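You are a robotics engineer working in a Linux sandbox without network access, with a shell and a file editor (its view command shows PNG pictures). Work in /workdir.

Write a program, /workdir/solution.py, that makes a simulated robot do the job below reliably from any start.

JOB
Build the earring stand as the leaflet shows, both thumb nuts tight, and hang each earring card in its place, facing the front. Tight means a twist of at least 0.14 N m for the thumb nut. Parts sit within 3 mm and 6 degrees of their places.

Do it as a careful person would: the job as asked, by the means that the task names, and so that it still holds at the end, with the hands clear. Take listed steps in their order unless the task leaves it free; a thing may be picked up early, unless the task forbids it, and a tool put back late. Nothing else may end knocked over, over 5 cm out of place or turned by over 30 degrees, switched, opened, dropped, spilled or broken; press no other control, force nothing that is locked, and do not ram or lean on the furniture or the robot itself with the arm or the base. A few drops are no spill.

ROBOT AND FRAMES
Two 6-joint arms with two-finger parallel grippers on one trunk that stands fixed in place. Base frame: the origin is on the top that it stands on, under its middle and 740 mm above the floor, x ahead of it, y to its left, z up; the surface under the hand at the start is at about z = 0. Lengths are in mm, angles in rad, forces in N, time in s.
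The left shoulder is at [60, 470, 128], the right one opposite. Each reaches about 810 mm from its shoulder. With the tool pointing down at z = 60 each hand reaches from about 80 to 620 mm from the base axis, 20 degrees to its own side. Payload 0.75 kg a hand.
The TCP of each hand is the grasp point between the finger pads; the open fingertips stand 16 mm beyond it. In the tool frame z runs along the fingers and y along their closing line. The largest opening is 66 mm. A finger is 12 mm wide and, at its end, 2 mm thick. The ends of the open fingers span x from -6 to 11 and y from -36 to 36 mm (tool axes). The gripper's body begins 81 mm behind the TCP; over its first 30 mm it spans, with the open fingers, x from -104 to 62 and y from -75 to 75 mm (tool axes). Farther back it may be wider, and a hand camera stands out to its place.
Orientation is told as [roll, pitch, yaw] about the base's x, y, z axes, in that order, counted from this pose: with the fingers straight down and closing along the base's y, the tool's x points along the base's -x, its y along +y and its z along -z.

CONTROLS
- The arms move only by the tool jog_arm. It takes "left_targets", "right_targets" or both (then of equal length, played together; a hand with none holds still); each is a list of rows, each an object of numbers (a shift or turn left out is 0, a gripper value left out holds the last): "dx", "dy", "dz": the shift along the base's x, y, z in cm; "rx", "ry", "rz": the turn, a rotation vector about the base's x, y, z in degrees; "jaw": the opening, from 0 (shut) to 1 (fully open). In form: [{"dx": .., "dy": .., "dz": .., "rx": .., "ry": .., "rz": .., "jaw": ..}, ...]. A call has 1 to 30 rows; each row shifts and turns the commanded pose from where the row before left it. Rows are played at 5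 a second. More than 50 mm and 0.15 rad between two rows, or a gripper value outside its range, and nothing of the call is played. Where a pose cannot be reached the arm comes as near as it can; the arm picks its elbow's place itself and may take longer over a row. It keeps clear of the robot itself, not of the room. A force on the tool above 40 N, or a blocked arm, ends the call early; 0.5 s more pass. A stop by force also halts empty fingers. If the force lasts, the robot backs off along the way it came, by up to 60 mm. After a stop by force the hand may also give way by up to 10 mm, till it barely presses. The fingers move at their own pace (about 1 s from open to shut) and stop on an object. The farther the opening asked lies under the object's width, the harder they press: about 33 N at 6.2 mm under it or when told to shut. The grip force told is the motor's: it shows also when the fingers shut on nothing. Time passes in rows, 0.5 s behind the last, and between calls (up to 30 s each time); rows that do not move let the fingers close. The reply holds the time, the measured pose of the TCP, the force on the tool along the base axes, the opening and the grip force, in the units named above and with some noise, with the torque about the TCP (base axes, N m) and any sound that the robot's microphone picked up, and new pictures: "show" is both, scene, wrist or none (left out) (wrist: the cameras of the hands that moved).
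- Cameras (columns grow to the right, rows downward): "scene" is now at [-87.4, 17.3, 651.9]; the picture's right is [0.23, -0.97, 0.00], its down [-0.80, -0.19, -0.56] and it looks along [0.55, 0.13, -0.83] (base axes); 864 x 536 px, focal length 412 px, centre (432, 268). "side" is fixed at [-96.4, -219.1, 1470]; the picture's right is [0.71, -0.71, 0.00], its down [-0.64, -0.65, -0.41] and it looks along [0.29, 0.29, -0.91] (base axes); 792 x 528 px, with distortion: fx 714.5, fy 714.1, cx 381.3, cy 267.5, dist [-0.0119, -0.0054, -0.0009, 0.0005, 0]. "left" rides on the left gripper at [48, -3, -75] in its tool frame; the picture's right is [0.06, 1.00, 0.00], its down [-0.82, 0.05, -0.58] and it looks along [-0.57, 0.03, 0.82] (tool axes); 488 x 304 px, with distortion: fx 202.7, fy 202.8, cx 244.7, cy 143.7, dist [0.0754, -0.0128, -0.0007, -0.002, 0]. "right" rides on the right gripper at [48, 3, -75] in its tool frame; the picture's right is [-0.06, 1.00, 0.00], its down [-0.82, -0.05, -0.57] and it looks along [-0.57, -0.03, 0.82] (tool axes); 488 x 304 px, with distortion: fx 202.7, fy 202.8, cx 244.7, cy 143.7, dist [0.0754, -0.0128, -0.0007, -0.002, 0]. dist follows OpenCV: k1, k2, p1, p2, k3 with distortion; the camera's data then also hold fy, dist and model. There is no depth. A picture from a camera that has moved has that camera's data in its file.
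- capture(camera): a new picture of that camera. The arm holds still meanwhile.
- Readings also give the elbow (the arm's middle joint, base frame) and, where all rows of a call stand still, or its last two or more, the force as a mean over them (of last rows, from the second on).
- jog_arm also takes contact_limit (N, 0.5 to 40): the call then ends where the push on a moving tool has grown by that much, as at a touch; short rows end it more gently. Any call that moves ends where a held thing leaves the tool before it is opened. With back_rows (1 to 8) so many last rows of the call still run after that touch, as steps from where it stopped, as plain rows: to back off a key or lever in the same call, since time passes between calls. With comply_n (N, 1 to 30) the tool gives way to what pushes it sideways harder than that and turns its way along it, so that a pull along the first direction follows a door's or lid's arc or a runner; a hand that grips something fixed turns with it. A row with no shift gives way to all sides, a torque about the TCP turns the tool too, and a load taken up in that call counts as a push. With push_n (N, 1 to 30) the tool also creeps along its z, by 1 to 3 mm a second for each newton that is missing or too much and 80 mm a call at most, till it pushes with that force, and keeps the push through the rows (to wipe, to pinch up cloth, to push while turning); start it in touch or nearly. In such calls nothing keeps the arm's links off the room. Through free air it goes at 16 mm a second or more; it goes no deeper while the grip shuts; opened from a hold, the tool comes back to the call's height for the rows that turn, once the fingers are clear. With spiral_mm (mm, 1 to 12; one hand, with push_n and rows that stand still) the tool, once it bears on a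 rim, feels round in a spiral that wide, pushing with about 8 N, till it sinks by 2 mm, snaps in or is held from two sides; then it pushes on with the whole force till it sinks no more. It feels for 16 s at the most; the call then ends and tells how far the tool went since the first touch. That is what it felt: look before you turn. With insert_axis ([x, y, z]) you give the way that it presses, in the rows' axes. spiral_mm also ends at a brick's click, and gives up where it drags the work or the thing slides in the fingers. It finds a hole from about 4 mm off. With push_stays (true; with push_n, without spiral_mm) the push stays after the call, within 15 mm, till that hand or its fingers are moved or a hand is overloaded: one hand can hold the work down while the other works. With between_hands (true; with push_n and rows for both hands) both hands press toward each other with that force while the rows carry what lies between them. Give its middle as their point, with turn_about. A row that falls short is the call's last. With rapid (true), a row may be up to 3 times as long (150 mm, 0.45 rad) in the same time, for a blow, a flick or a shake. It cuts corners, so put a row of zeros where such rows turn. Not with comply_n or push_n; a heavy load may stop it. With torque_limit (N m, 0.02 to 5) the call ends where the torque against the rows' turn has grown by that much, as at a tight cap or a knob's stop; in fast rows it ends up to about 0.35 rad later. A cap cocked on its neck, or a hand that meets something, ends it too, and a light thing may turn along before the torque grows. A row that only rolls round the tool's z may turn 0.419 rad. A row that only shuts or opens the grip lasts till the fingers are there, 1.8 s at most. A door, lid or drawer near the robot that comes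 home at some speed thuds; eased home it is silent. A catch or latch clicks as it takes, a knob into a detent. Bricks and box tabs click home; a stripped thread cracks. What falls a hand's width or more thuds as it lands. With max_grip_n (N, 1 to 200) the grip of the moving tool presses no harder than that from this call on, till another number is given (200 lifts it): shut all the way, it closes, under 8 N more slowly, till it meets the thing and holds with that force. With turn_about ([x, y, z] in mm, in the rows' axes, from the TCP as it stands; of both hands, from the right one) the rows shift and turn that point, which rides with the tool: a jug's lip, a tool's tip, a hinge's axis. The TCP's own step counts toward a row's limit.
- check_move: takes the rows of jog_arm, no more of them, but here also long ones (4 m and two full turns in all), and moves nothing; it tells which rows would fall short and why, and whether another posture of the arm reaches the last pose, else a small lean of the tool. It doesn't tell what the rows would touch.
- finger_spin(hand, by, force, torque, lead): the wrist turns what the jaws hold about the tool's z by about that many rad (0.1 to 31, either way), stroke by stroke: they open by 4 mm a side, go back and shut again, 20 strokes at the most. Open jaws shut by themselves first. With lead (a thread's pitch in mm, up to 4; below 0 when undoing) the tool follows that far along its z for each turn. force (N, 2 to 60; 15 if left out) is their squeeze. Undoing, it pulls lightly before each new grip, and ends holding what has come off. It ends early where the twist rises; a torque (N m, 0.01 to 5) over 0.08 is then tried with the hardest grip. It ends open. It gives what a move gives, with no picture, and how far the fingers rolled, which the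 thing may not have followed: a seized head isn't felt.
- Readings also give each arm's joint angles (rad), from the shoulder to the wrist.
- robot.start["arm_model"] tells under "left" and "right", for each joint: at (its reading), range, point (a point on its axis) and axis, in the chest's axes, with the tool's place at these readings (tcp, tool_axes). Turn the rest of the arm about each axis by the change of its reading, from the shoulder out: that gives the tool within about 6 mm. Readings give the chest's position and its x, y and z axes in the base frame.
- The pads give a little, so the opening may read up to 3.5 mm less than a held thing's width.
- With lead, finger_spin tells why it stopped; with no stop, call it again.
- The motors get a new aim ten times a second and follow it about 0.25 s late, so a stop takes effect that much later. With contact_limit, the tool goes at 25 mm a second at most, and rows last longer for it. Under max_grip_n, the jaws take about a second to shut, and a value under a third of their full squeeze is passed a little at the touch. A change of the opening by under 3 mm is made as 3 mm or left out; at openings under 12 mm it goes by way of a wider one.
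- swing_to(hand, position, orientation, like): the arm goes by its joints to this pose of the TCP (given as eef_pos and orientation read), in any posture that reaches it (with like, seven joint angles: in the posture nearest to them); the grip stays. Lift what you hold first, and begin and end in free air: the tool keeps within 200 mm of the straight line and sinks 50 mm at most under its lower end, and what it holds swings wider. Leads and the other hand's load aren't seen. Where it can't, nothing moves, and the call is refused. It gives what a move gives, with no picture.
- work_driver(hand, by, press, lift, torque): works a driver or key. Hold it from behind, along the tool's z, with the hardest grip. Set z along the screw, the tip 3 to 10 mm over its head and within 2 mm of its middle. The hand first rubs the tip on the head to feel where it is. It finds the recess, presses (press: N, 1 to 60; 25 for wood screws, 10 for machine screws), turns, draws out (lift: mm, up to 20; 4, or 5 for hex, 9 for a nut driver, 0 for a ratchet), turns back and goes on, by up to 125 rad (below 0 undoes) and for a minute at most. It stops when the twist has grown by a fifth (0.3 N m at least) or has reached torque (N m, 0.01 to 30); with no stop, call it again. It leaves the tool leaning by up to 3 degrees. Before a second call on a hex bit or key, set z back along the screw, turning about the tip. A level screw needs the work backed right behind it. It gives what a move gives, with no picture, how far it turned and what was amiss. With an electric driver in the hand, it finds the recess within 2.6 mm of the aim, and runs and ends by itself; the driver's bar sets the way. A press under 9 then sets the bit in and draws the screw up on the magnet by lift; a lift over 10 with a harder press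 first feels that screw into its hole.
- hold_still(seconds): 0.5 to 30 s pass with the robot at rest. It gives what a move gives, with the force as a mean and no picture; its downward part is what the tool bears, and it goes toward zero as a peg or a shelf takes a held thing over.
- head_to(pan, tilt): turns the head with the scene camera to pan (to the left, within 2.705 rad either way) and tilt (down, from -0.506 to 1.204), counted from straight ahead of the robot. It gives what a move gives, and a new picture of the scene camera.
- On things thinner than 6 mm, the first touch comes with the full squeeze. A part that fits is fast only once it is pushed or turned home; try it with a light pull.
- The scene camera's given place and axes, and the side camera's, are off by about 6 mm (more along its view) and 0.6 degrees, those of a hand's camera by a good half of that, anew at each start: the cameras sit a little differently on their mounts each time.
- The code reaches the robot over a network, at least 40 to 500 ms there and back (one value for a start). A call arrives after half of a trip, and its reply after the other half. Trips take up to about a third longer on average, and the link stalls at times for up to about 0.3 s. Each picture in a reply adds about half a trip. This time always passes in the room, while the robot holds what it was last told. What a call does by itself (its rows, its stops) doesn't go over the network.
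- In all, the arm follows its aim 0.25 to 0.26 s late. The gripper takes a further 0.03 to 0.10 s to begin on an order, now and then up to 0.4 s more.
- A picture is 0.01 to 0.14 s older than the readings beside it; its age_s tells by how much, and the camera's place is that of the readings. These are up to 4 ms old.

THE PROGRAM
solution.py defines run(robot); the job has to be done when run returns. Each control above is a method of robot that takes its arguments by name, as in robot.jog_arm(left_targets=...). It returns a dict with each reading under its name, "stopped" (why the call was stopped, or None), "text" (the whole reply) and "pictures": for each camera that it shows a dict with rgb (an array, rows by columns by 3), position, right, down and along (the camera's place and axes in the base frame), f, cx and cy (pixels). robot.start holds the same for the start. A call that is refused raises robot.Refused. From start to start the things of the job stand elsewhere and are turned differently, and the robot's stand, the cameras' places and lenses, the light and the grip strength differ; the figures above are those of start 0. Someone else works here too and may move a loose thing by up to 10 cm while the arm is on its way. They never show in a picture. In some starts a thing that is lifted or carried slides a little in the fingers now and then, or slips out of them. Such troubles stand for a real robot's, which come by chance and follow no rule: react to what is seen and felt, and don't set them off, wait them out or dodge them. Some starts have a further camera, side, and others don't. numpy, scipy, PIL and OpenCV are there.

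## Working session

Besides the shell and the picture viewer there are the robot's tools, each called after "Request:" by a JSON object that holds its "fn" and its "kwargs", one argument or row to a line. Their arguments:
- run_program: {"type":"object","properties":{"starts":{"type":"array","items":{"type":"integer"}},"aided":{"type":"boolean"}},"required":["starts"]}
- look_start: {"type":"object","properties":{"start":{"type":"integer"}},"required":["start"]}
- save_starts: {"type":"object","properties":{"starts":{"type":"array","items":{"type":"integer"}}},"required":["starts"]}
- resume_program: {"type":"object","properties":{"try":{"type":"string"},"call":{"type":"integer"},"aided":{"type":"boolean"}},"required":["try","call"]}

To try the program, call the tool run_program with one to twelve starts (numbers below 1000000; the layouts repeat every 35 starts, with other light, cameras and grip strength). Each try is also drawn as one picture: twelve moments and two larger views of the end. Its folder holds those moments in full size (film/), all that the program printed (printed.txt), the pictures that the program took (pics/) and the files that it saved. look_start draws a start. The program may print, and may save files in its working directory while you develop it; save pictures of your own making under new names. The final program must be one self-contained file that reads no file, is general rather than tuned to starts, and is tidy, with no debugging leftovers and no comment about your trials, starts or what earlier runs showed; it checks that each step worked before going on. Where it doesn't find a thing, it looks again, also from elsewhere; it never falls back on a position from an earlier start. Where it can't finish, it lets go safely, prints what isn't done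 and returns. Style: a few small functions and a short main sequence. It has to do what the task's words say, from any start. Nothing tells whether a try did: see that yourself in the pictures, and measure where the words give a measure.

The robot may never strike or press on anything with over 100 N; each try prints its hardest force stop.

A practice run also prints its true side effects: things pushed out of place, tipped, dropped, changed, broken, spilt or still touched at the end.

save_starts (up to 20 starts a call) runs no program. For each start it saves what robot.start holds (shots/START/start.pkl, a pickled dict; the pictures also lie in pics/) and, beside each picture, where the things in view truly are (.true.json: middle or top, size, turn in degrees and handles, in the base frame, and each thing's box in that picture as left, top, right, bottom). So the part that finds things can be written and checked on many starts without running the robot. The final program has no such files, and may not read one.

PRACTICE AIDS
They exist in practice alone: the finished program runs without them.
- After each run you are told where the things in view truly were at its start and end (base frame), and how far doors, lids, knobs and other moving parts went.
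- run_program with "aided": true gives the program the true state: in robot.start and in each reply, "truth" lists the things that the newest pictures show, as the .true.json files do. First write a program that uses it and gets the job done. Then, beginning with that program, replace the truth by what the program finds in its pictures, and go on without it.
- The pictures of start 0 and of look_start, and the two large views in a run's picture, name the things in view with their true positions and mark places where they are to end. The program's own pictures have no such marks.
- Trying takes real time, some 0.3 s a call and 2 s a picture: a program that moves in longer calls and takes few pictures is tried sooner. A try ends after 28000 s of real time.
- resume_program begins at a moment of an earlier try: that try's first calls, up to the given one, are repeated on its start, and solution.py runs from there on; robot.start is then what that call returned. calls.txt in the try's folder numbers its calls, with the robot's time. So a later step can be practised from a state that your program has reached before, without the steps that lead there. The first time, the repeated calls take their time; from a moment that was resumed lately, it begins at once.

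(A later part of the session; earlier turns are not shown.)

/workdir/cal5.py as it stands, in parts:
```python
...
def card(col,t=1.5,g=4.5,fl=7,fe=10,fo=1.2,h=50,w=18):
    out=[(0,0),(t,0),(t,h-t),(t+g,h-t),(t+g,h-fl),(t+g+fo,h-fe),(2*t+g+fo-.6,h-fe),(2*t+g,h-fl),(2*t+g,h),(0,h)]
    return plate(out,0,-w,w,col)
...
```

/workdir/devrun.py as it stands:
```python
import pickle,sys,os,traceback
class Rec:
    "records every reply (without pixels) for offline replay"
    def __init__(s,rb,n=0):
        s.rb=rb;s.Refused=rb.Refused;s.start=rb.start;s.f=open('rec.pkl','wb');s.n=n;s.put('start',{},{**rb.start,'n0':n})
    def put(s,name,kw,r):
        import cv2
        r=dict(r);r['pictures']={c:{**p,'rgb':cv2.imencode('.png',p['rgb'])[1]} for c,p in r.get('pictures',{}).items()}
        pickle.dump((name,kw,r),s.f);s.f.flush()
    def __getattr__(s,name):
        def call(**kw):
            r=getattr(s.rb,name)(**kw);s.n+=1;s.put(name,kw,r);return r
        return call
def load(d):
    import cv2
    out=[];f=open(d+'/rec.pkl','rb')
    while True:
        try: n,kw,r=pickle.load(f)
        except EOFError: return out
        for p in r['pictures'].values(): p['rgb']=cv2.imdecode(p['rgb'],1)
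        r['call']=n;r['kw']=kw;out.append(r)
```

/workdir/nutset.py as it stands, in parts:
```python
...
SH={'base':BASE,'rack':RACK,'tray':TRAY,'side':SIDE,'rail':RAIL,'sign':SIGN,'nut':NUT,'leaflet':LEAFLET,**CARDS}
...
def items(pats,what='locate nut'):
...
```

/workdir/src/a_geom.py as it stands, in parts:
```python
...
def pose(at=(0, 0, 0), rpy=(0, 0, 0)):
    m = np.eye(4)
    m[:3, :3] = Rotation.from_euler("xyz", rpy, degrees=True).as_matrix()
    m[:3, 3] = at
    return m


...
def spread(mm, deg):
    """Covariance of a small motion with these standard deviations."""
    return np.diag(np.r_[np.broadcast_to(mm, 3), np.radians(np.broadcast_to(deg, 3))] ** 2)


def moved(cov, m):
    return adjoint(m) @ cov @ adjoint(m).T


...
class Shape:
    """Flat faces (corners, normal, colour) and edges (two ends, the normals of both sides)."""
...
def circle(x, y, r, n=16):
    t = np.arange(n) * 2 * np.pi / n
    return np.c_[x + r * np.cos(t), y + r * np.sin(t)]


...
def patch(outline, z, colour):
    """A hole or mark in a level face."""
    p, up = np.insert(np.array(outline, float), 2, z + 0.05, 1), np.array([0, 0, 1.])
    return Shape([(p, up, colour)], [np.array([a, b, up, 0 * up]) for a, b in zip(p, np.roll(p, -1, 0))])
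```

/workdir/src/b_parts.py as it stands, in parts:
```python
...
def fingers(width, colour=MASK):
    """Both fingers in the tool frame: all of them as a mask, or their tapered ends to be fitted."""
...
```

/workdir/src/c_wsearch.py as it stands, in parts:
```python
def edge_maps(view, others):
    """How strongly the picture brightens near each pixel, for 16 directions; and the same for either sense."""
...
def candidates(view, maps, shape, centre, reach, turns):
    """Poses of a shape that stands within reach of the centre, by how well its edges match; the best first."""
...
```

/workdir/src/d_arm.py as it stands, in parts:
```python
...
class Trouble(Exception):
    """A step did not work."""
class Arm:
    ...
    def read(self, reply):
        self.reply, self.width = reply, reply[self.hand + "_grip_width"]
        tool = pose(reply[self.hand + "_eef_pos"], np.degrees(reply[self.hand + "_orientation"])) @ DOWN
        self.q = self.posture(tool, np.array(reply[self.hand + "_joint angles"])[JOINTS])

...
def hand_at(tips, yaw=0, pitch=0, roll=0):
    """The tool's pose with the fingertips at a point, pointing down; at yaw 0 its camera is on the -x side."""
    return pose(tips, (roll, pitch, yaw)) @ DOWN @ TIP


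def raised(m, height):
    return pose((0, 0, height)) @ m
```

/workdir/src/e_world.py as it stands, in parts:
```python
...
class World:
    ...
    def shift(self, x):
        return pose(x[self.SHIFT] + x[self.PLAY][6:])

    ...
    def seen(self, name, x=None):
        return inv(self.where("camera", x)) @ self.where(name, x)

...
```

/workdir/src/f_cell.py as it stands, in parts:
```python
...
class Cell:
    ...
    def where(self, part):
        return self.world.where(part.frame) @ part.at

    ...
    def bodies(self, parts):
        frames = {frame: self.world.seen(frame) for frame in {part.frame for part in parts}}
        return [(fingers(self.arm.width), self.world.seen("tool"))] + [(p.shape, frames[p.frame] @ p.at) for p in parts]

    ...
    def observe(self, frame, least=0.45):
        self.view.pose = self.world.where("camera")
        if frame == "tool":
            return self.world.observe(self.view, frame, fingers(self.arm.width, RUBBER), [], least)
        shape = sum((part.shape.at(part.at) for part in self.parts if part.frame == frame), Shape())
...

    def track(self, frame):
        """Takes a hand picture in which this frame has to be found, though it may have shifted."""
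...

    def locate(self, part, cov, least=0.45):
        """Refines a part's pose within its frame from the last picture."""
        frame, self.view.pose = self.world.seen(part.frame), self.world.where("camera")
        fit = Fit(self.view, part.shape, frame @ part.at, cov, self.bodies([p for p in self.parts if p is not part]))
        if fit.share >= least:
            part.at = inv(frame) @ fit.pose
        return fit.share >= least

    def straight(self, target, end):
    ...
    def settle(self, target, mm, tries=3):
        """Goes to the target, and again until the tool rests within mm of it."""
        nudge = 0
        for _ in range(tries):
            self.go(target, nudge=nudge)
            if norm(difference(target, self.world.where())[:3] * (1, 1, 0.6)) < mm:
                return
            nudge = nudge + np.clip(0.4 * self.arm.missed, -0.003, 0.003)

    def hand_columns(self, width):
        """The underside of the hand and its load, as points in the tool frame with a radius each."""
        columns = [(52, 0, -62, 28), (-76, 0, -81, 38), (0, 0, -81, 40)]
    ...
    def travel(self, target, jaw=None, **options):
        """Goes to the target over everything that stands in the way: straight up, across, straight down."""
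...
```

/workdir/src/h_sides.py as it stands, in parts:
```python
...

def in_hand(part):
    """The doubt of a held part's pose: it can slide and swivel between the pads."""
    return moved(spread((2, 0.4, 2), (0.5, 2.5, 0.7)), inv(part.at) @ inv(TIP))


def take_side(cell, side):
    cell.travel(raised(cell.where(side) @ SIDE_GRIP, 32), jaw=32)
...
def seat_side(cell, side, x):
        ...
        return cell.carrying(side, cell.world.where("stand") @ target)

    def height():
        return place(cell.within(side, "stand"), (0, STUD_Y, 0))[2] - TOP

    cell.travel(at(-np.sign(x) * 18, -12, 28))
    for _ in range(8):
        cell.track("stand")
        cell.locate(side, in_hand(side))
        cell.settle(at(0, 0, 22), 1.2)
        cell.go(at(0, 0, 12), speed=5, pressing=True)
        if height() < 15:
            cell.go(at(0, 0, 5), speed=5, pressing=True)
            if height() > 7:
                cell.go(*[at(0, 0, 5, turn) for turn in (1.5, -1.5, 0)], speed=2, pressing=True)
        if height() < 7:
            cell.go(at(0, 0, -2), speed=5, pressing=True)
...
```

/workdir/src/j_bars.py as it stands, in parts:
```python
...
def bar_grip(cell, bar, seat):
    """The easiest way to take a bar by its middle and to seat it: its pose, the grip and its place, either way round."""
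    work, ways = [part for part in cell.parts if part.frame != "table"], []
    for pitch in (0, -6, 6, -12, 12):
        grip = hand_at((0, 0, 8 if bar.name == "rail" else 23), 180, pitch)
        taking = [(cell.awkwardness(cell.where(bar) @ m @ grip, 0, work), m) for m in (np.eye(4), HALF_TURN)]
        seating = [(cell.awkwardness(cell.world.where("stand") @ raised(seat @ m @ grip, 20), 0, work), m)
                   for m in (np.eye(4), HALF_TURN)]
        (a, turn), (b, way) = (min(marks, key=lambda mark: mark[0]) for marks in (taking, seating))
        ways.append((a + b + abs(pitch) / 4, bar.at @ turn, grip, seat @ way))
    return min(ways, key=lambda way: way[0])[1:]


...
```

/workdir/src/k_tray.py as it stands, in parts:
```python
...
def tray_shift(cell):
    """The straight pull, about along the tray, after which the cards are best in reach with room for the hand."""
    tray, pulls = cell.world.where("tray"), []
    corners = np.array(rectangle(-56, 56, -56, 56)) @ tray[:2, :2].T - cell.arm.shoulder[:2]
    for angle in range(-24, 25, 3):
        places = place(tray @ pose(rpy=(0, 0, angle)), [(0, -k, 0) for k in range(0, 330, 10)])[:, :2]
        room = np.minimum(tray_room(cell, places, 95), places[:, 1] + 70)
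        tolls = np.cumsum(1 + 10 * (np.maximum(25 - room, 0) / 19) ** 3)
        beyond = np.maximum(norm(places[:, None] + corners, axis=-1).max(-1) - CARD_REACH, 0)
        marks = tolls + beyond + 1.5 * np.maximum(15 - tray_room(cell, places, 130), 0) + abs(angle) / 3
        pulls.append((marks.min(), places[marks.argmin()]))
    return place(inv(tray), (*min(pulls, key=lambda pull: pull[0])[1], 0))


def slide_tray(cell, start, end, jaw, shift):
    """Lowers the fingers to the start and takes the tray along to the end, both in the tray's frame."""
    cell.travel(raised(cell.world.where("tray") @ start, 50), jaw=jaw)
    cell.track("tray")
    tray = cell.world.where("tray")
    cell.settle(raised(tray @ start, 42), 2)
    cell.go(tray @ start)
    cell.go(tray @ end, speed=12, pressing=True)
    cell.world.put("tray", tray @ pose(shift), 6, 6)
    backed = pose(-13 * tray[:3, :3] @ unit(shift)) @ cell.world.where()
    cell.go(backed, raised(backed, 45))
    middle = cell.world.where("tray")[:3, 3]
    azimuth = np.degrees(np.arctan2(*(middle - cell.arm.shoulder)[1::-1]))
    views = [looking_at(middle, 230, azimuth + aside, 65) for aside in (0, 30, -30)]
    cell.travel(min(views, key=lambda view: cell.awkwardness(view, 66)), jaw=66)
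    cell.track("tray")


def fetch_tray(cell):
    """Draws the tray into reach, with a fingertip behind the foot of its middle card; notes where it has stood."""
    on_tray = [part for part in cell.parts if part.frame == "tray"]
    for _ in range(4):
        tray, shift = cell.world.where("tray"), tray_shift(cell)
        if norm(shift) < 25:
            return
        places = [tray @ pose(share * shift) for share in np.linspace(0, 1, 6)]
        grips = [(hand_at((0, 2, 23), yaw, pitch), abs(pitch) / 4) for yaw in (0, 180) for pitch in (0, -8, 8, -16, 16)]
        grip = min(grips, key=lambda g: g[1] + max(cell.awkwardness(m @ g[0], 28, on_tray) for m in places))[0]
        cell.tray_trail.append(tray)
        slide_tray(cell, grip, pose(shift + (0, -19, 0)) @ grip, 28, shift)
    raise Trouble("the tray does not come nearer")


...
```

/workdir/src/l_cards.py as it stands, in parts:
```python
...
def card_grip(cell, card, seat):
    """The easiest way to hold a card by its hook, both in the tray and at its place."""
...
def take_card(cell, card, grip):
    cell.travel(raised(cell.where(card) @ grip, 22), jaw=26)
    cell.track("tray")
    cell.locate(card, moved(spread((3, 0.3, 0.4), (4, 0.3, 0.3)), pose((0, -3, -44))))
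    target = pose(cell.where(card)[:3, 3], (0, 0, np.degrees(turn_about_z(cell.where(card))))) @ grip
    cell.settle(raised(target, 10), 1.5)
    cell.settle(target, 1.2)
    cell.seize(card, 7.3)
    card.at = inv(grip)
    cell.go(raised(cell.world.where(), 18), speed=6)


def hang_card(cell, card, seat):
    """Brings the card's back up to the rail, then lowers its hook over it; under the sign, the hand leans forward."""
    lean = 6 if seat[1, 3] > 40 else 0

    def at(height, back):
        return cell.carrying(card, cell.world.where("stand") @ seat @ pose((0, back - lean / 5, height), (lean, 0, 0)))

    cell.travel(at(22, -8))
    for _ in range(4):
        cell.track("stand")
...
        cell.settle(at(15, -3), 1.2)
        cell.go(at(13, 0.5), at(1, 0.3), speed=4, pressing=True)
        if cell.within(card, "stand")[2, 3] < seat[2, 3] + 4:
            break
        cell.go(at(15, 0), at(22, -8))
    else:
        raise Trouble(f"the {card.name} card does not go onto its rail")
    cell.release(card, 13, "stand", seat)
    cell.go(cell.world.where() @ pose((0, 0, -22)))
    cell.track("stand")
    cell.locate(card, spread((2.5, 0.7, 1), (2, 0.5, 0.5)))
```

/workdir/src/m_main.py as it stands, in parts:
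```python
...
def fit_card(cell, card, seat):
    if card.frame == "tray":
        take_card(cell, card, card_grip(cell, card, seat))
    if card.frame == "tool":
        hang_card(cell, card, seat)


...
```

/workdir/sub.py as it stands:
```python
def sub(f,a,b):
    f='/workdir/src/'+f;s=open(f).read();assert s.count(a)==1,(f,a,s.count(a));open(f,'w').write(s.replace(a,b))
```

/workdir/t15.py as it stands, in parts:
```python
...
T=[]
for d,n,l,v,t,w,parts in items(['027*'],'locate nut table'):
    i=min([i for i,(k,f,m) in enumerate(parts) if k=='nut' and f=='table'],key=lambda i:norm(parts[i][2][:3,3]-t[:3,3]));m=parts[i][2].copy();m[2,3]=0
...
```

View /workdir/v/a.png

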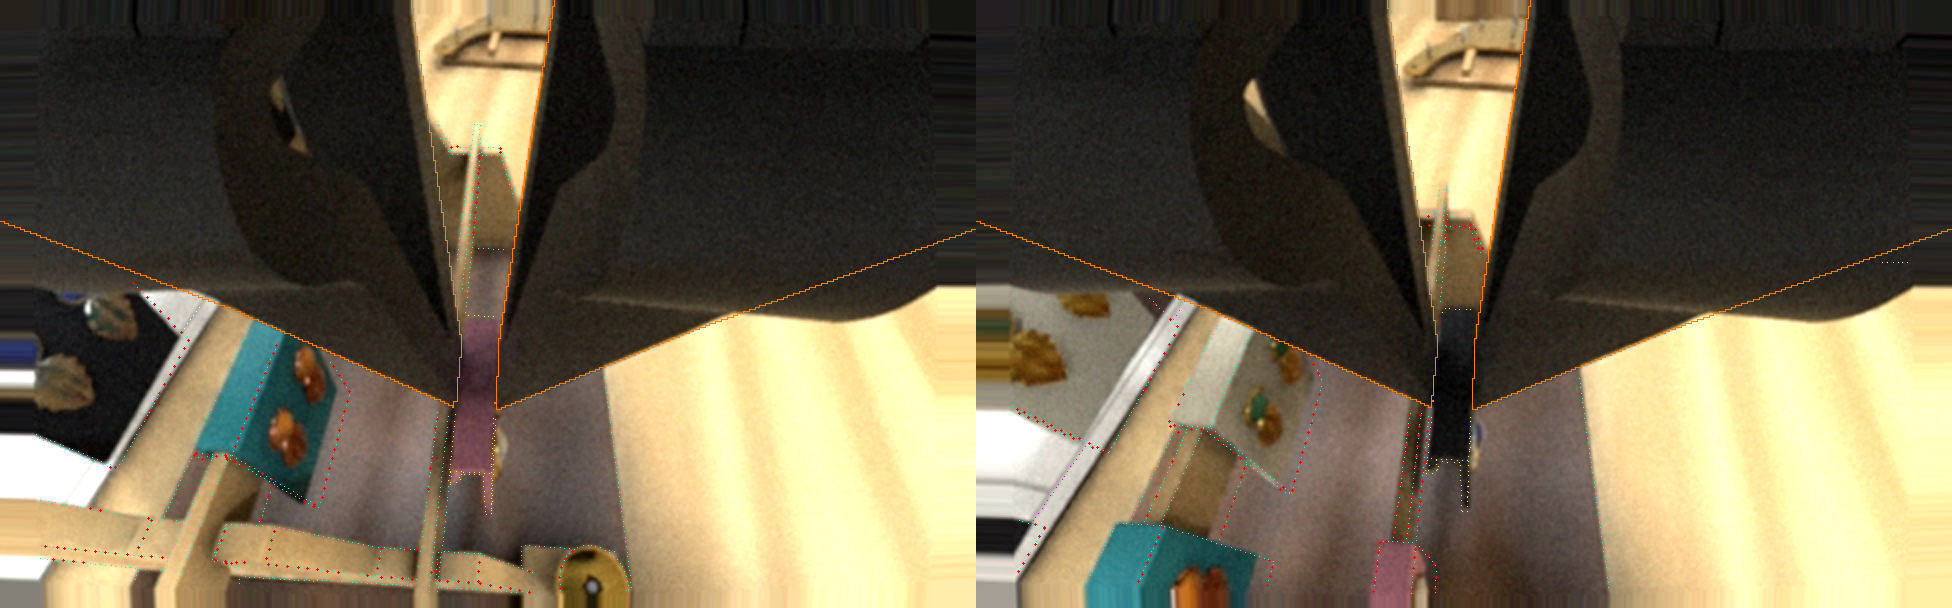

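```bash
cd /workdir; python3 - <<'E'
from sub import sub
sub('f_cell.py','''        shape = sum((part.shape.at(part.at) for part in self.parts if part.frame == frame), Shape())
        return self.world.observe(self.view, frame, shape, self.bodies([p for p in self.parts if p.frame != frame]), least)
''','''        firm = [part for part in self.parts if part.frame == frame and (frame == "tray" or part.name not in CARDS)]
        shape = sum((part.shape.at(part.at) for part in firm), Shape())
        return self.world.observe(self.view, frame, shape, self.bodies([p for p in self.parts if p not in firm]), least)
''')
sub('f_cell.py','''    def locate(self, part, cov, least=0.45):
        """Refines a part's pose within its frame from the last picture."""
        frame, self.view.pose = self.world.seen(part.frame), self.world.where("camera")
        fit = Fit(self.view, part.shape, frame @ part.at, cov, self.bodies([p for p in self.parts if p is not part]))
        if fit.share >= least:
            part.at = inv(frame) @ fit.pose
        return fit.share >= least
''','''    def locate(self, part, cov, least=0.45, guesses=()):
        """Refines a part's pose within its frame from the last picture; if it fits badly, further guesses are tried."""
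        frame, self.view.pose = self.world.seen(part.frame), self.world.where("camera")
        others = self.bodies([p for p in self.parts if p is not part])
        best = Fit(self.view, part.shape, frame @ part.at, cov, others)
        for guess in guesses if best.share < 0.55 else ():
            fit = Fit(self.view, part.shape, frame @ guess, cov, others)
            best = fit if fit.share > best.share + 0.04 else best
        if best.share >= least:
            part.at = inv(frame) @ best.pose
        return best.share >= least

    def locate_held(self, part, least=0.4):
        """A held part can slide and swivel between the pads."""
        slips = [inv(TIP) @ pose((0, 0, out), (0, swivel, 0)) @ TIP @ part.at
                 for out in (0, 5) for swivel in (0, 7, -7, 14, -14, 22, -22)]
        return self.locate(part, moved(spread((2, 0.4, 2), (1, 2.5, 0.7)), inv(part.at) @ inv(TIP)), least, slips[1:])
''')
sub('f_cell.py','''            nudge = nudge + np.clip(0.4 * self.arm.missed, -0.003, 0.003)
''','''            nudge = nudge + np.clip(0.4 * self.arm.missed, -0.003, 0.003)
        if self.world.where()[2, 3] > target[2, 3] + 8:
            raise Trouble("the hand is blocked")
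''')
sub('h_sides.py','''def in_hand(part):
    """The doubt of a held part's pose: it can slide and swivel between the pads."""
    return moved(spread((2, 0.4, 2), (0.5, 2.5, 0.7)), inv(part.at) @ inv(TIP))


''','')
sub('h_sides.py','cell.locate(side, in_hand(side))','cell.locate_held(side)')
sub('j_bars.py','''    work, ways = [part for part in cell.parts if part.frame != "table"], []
    for pitch in (0, -6, 6, -12, 12):''','''    work, ways = [part for part in cell.parts if part.name in ("rack", "rail", "sign")], []
    for pitch in (0, -6, 6, -12, 12, -18, 18, -24, 24):''')
s=open('src/k_tray.py').read()
s=s.replace('range(-24, 25, 3)','range(-21, 22, 3)')
s=s.replace('''def slide_tray(cell, start, end, jaw, shift):
    """Lowers the fingers to the start and takes the tray along to the end, both in the tray's frame."""''','''def slide_tray(cell, start, end, jaw, shift, turn=0):
    """Lowers the fingers to the start and takes the tray along to the end, both in the tray's frame."""''')
s=s.replace('tray @ pose(shift), 6, 6)','tray @ pose(shift, (0, 0, turn)), 6, 5)')
s=s.replace('behind the foot of its middle card','behind the foot of a card in its near row')
s=s.replace('hand_at((0, 2, 23), yaw, pitch)','hand_at((0, -54, 23), yaw, pitch)')
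s=s.replace('''        slide_tray(cell, grip, pose(shift + (0, -19, 0)) @ grip, 28, shift)
''','''        turn = np.degrees(np.arctan2(shift[0], -shift[1])) * (1 - np.exp(-norm(shift) / 120))
        slide_tray(cell, grip, pose(shift, (0, 0, turn)) @ pose((0, -19, 0)) @ grip, 28, shift, turn)
''')
open('src/k_tray.py','w').write(s)
s=open('src/l_cards.py').read()
s=s.replace('''    cell.track("tray")
    cell.locate(card, moved(spread((3, 0.3, 0.4), (4, 0.3, 0.3)), pose((0, -3, -44))))''','''    cell.track(card.frame)
    cell.locate(card, moved(spread((3, 0.3, 0.4), (4, 0.3, 0.3)), pose((0, -3, -44 if card.frame == "tray" else 0))))''')
s=s.replace("cell.travel(raised(cell.where(card) @ grip, 22), jaw=26)",'cell.travel(raised(cell.where(card) @ grip, 22), jaw=26 if card.frame == "tray" else 15)')
s=s.replace("cell.locate(card, moved(spread((1.5, 0.3, 1), (2, 2, 0.5)), np.eye(4)), 0.3)","cell.locate_held(card, 0.3)")
s=s.replace('''    cell.track("stand")
    cell.locate(card, spread((2.5, 0.7, 1), (2, 0.5, 0.5)))
''','''

def card_is_hung(cell, card, seat):
    cell.track("stand")
    if not cell.locate(card, spread((2.5, 0.7, 1), (2, 0.5, 0.5)), 0.35):
        raise Trouble(f"the {card.name} card is not on its rail")
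    return (abs((inv(seat) @ card.at)[:3, 3]) < 2.2).all()
''')
open('src/l_cards.py','w').write(s)
sub('m_main.py','''    if card.frame == "tray":
        take_card(cell, card, card_grip(cell, card, seat))
    if card.frame == "tool":
        hang_card(cell, card, seat)
''','''    for _ in range(4):
        if card.frame != "tool":
            take_card(cell, card, card_grip(cell, card, seat))
        hang_card(cell, card, seat)
        if card_is_hung(cell, card, seat):
            return
    raise Trouble(f"the {card.name} card does not hang in its place")
''')
E
cat > t21.py <<'E'
from nutset import *
H=NUT+patch(circle(0,0,2.75),13.05,HOLE)
for d,n,l,v,t,w,parts in items(['031_start*'],r'locate nut table'):
    if 'last' in dir() and last==(d,n): continue
    last=d,n;cam=v.pose
    m=min([m for k,f,m in parts if k=='nut' and f=='table'],key=lambda m:norm(m[:3,3]-t[:3,3]));oth=[(SH[k],inv(cam)@mm) for k,f_,mm in parts if mm is not m]+[(fingers(w),inv(cam)@t)]
    maps=edge_maps(v,oth);o=[]
    for S in (NUT,H):
        fs=[Fit(v,S,inv(cam)@c,spread((1.5,1.5,.5),.1),oth) for c in candidates(v,maps,S,pose(m[:3,3]*(1,1,0))@pose((5,-4,0)),30,[0])[:2]]
        o+=['%.2f'%f.share for f in fs]+[(cam@fs[0].pose-m)[:2,3].round(1)]
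    if t[2,3]>50 or '0.3' in o[0]: print(d[9:],n,*o)
E
python3 t21.py
```

```text
1 110 0.63 0.00 [-0. -0.] 0.61 [-0.1 -0. ]
1 245 0.72 [0. 0.] 0.71 [-0.  0.]
10 42 0.70 [-0.3 -0.1] 0.66 [-0.3 -0. ]
10 195 0.69 0.18 [-0.1 -0.1] 0.70 [ 0. -0.]
11 41 0.74 [-0.1 -0.2] 0.68 [-0.2 -0.1]
11 172 0.60 0.00 [-0. -0.] 0.58 [-0. -0.]
14 45 0.63 [-0.1 -0.5] 0.60 [ 0.  -0.3]
14 194 0.57 0.00 [-0.  0.] 0.58 [-0. -0.]
15 40 0.73 0.00 [-0. -0.] 0.73 0.00 [-0.  0.]
15 169 0.67 [-0.  0.] 0.70 [0.1 0.1]
2 39 0.67 0.00 [0.1 0.1] 0.64 [0.  0.1]
2 217 0.74 [0. 0.] 0.78 [0.  0.1]
3 57 0.65 0.00 [33.6 25.3] 0.69 0.00 [33.6 25.2]
3 62 0.71 0.00 [-0.1  0. ] 0.74 0.00 [-0.1  0.1]
3 193 0.69 0.00 [-0.1  0. ] 0.69 0.00 [-0.1  0. ]
5 40 0.70 0.09 [ 0.  -0.1] 0.75 0.08 [0.1 0. ]
5 169 0.43 0.00 [ 18.7 -32.6] 0.28 [ 19.2 -31.4]
5 174 0.69 [0.4 0.1] 0.72 [0.3 0.1]
7 39 0.63 0.00 [-0.1 -0.1] 0.67 [-0.1 -0.1]
7 168 0.70 [-0. -0.] 0.72 [0.  0.1]
8 43 0.72 0.20 [-0.  0.] 0.75 0.15 [0.1 0.1]
8 181 0.62 0.16 [-0.4 -0.3] 0.59 [-0.  -0.2]
9 44 0.67 [-0.1 -0. ] 0.68 [-0.1 -0.1]
9 182 0.74 [ 0. -0.] 0.79 [ 0.  -0.1]
```

```bash
cd /workdir; cat > t22.py <<'E'
from nutset import *
n_,c=pickle.load(open('runs/031_start3/cp_2.pkl','rb'));e=[p.at for p in c.parts if p.name=='nut'][0];print(e[:3,3])
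for d,n,l,v,t,w,parts in items(['031_start3'],r'^57 +locate nut table'):
    cam=v.pose
    m=min([m for k,f,m in parts if k=='nut' and f=='table'],key=lambda m:norm(m[:3,3]-t[:3,3]));oth=[(SH[k],inv(cam)@mm) for k,f_,mm in parts if mm is not m]+[(fingers(w),inv(cam)@t)]
    maps=edge_maps(v,oth);print(m[:3,3]+(33.6,25.3,0))
    for c in candidates(v,maps,NUT,pose(e[:3,3]*(1,1,0)),30,[0])[:5]: print(c[:3,3].round(1),Fit(v,NUT,inv(cam)@c,spread((1.5,1.5,.5),.1),oth).share)
    break
E
python3 t22.py
```

```text
[198.44 -44.56   0.  ]
[202.04 -45.83   0.  ]
[202.6 -45.5   0. ] 0.655163019752833
```

```bash
cd /workdir; ls; wc -l src/*
```

```text
__pycache__
basefits.pkl
batch.py
cal0.py
cal1.py
cal2.py
cal3.py
cal4.py
cal5.py
cal6.py
dev.py
devcell.py
devrun.py
drops.py
exlib.py
exp.py
fr1.py
fr2.py
fr3.py
fr4.py
fr5.py
fr6.py
gather.py
geo.py
lay.py
layouts.pkl
lg.py
mont.py
nutset.py
obs0.pkl
ov.py
pics
rackfit.pkl
runs
shots
simlay.py
slides.py
sol.sh
solution.py
src
start0
sub.py
t1.py
t10.py
t11.py
t12.py
t13.py
t14.py
t15.py
t16.py
t17.py
t18.py
t19.py
t2.py
t20.py
t21.py
t22.py
t3.py
t4.py
t5.py
t6.py
t7.py
t8.py
t9.py
v
zoom.py
  107 src/a_geom.py
   83 src/b_parts.py
  185 src/c_view.py
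   71 src/c_wsearch.py
  171 src/d_arm.py
   77 src/e_world.py
  193 src/f_cell.py
   76 src/g_survey.py
   44 src/h_sides.py
  118 src/i_nuts.py
   73 src/j_bars.py
   75 src/k_tray.py
   63 src/l_cards.py
   84 src/m_main.py
 1420 total
```

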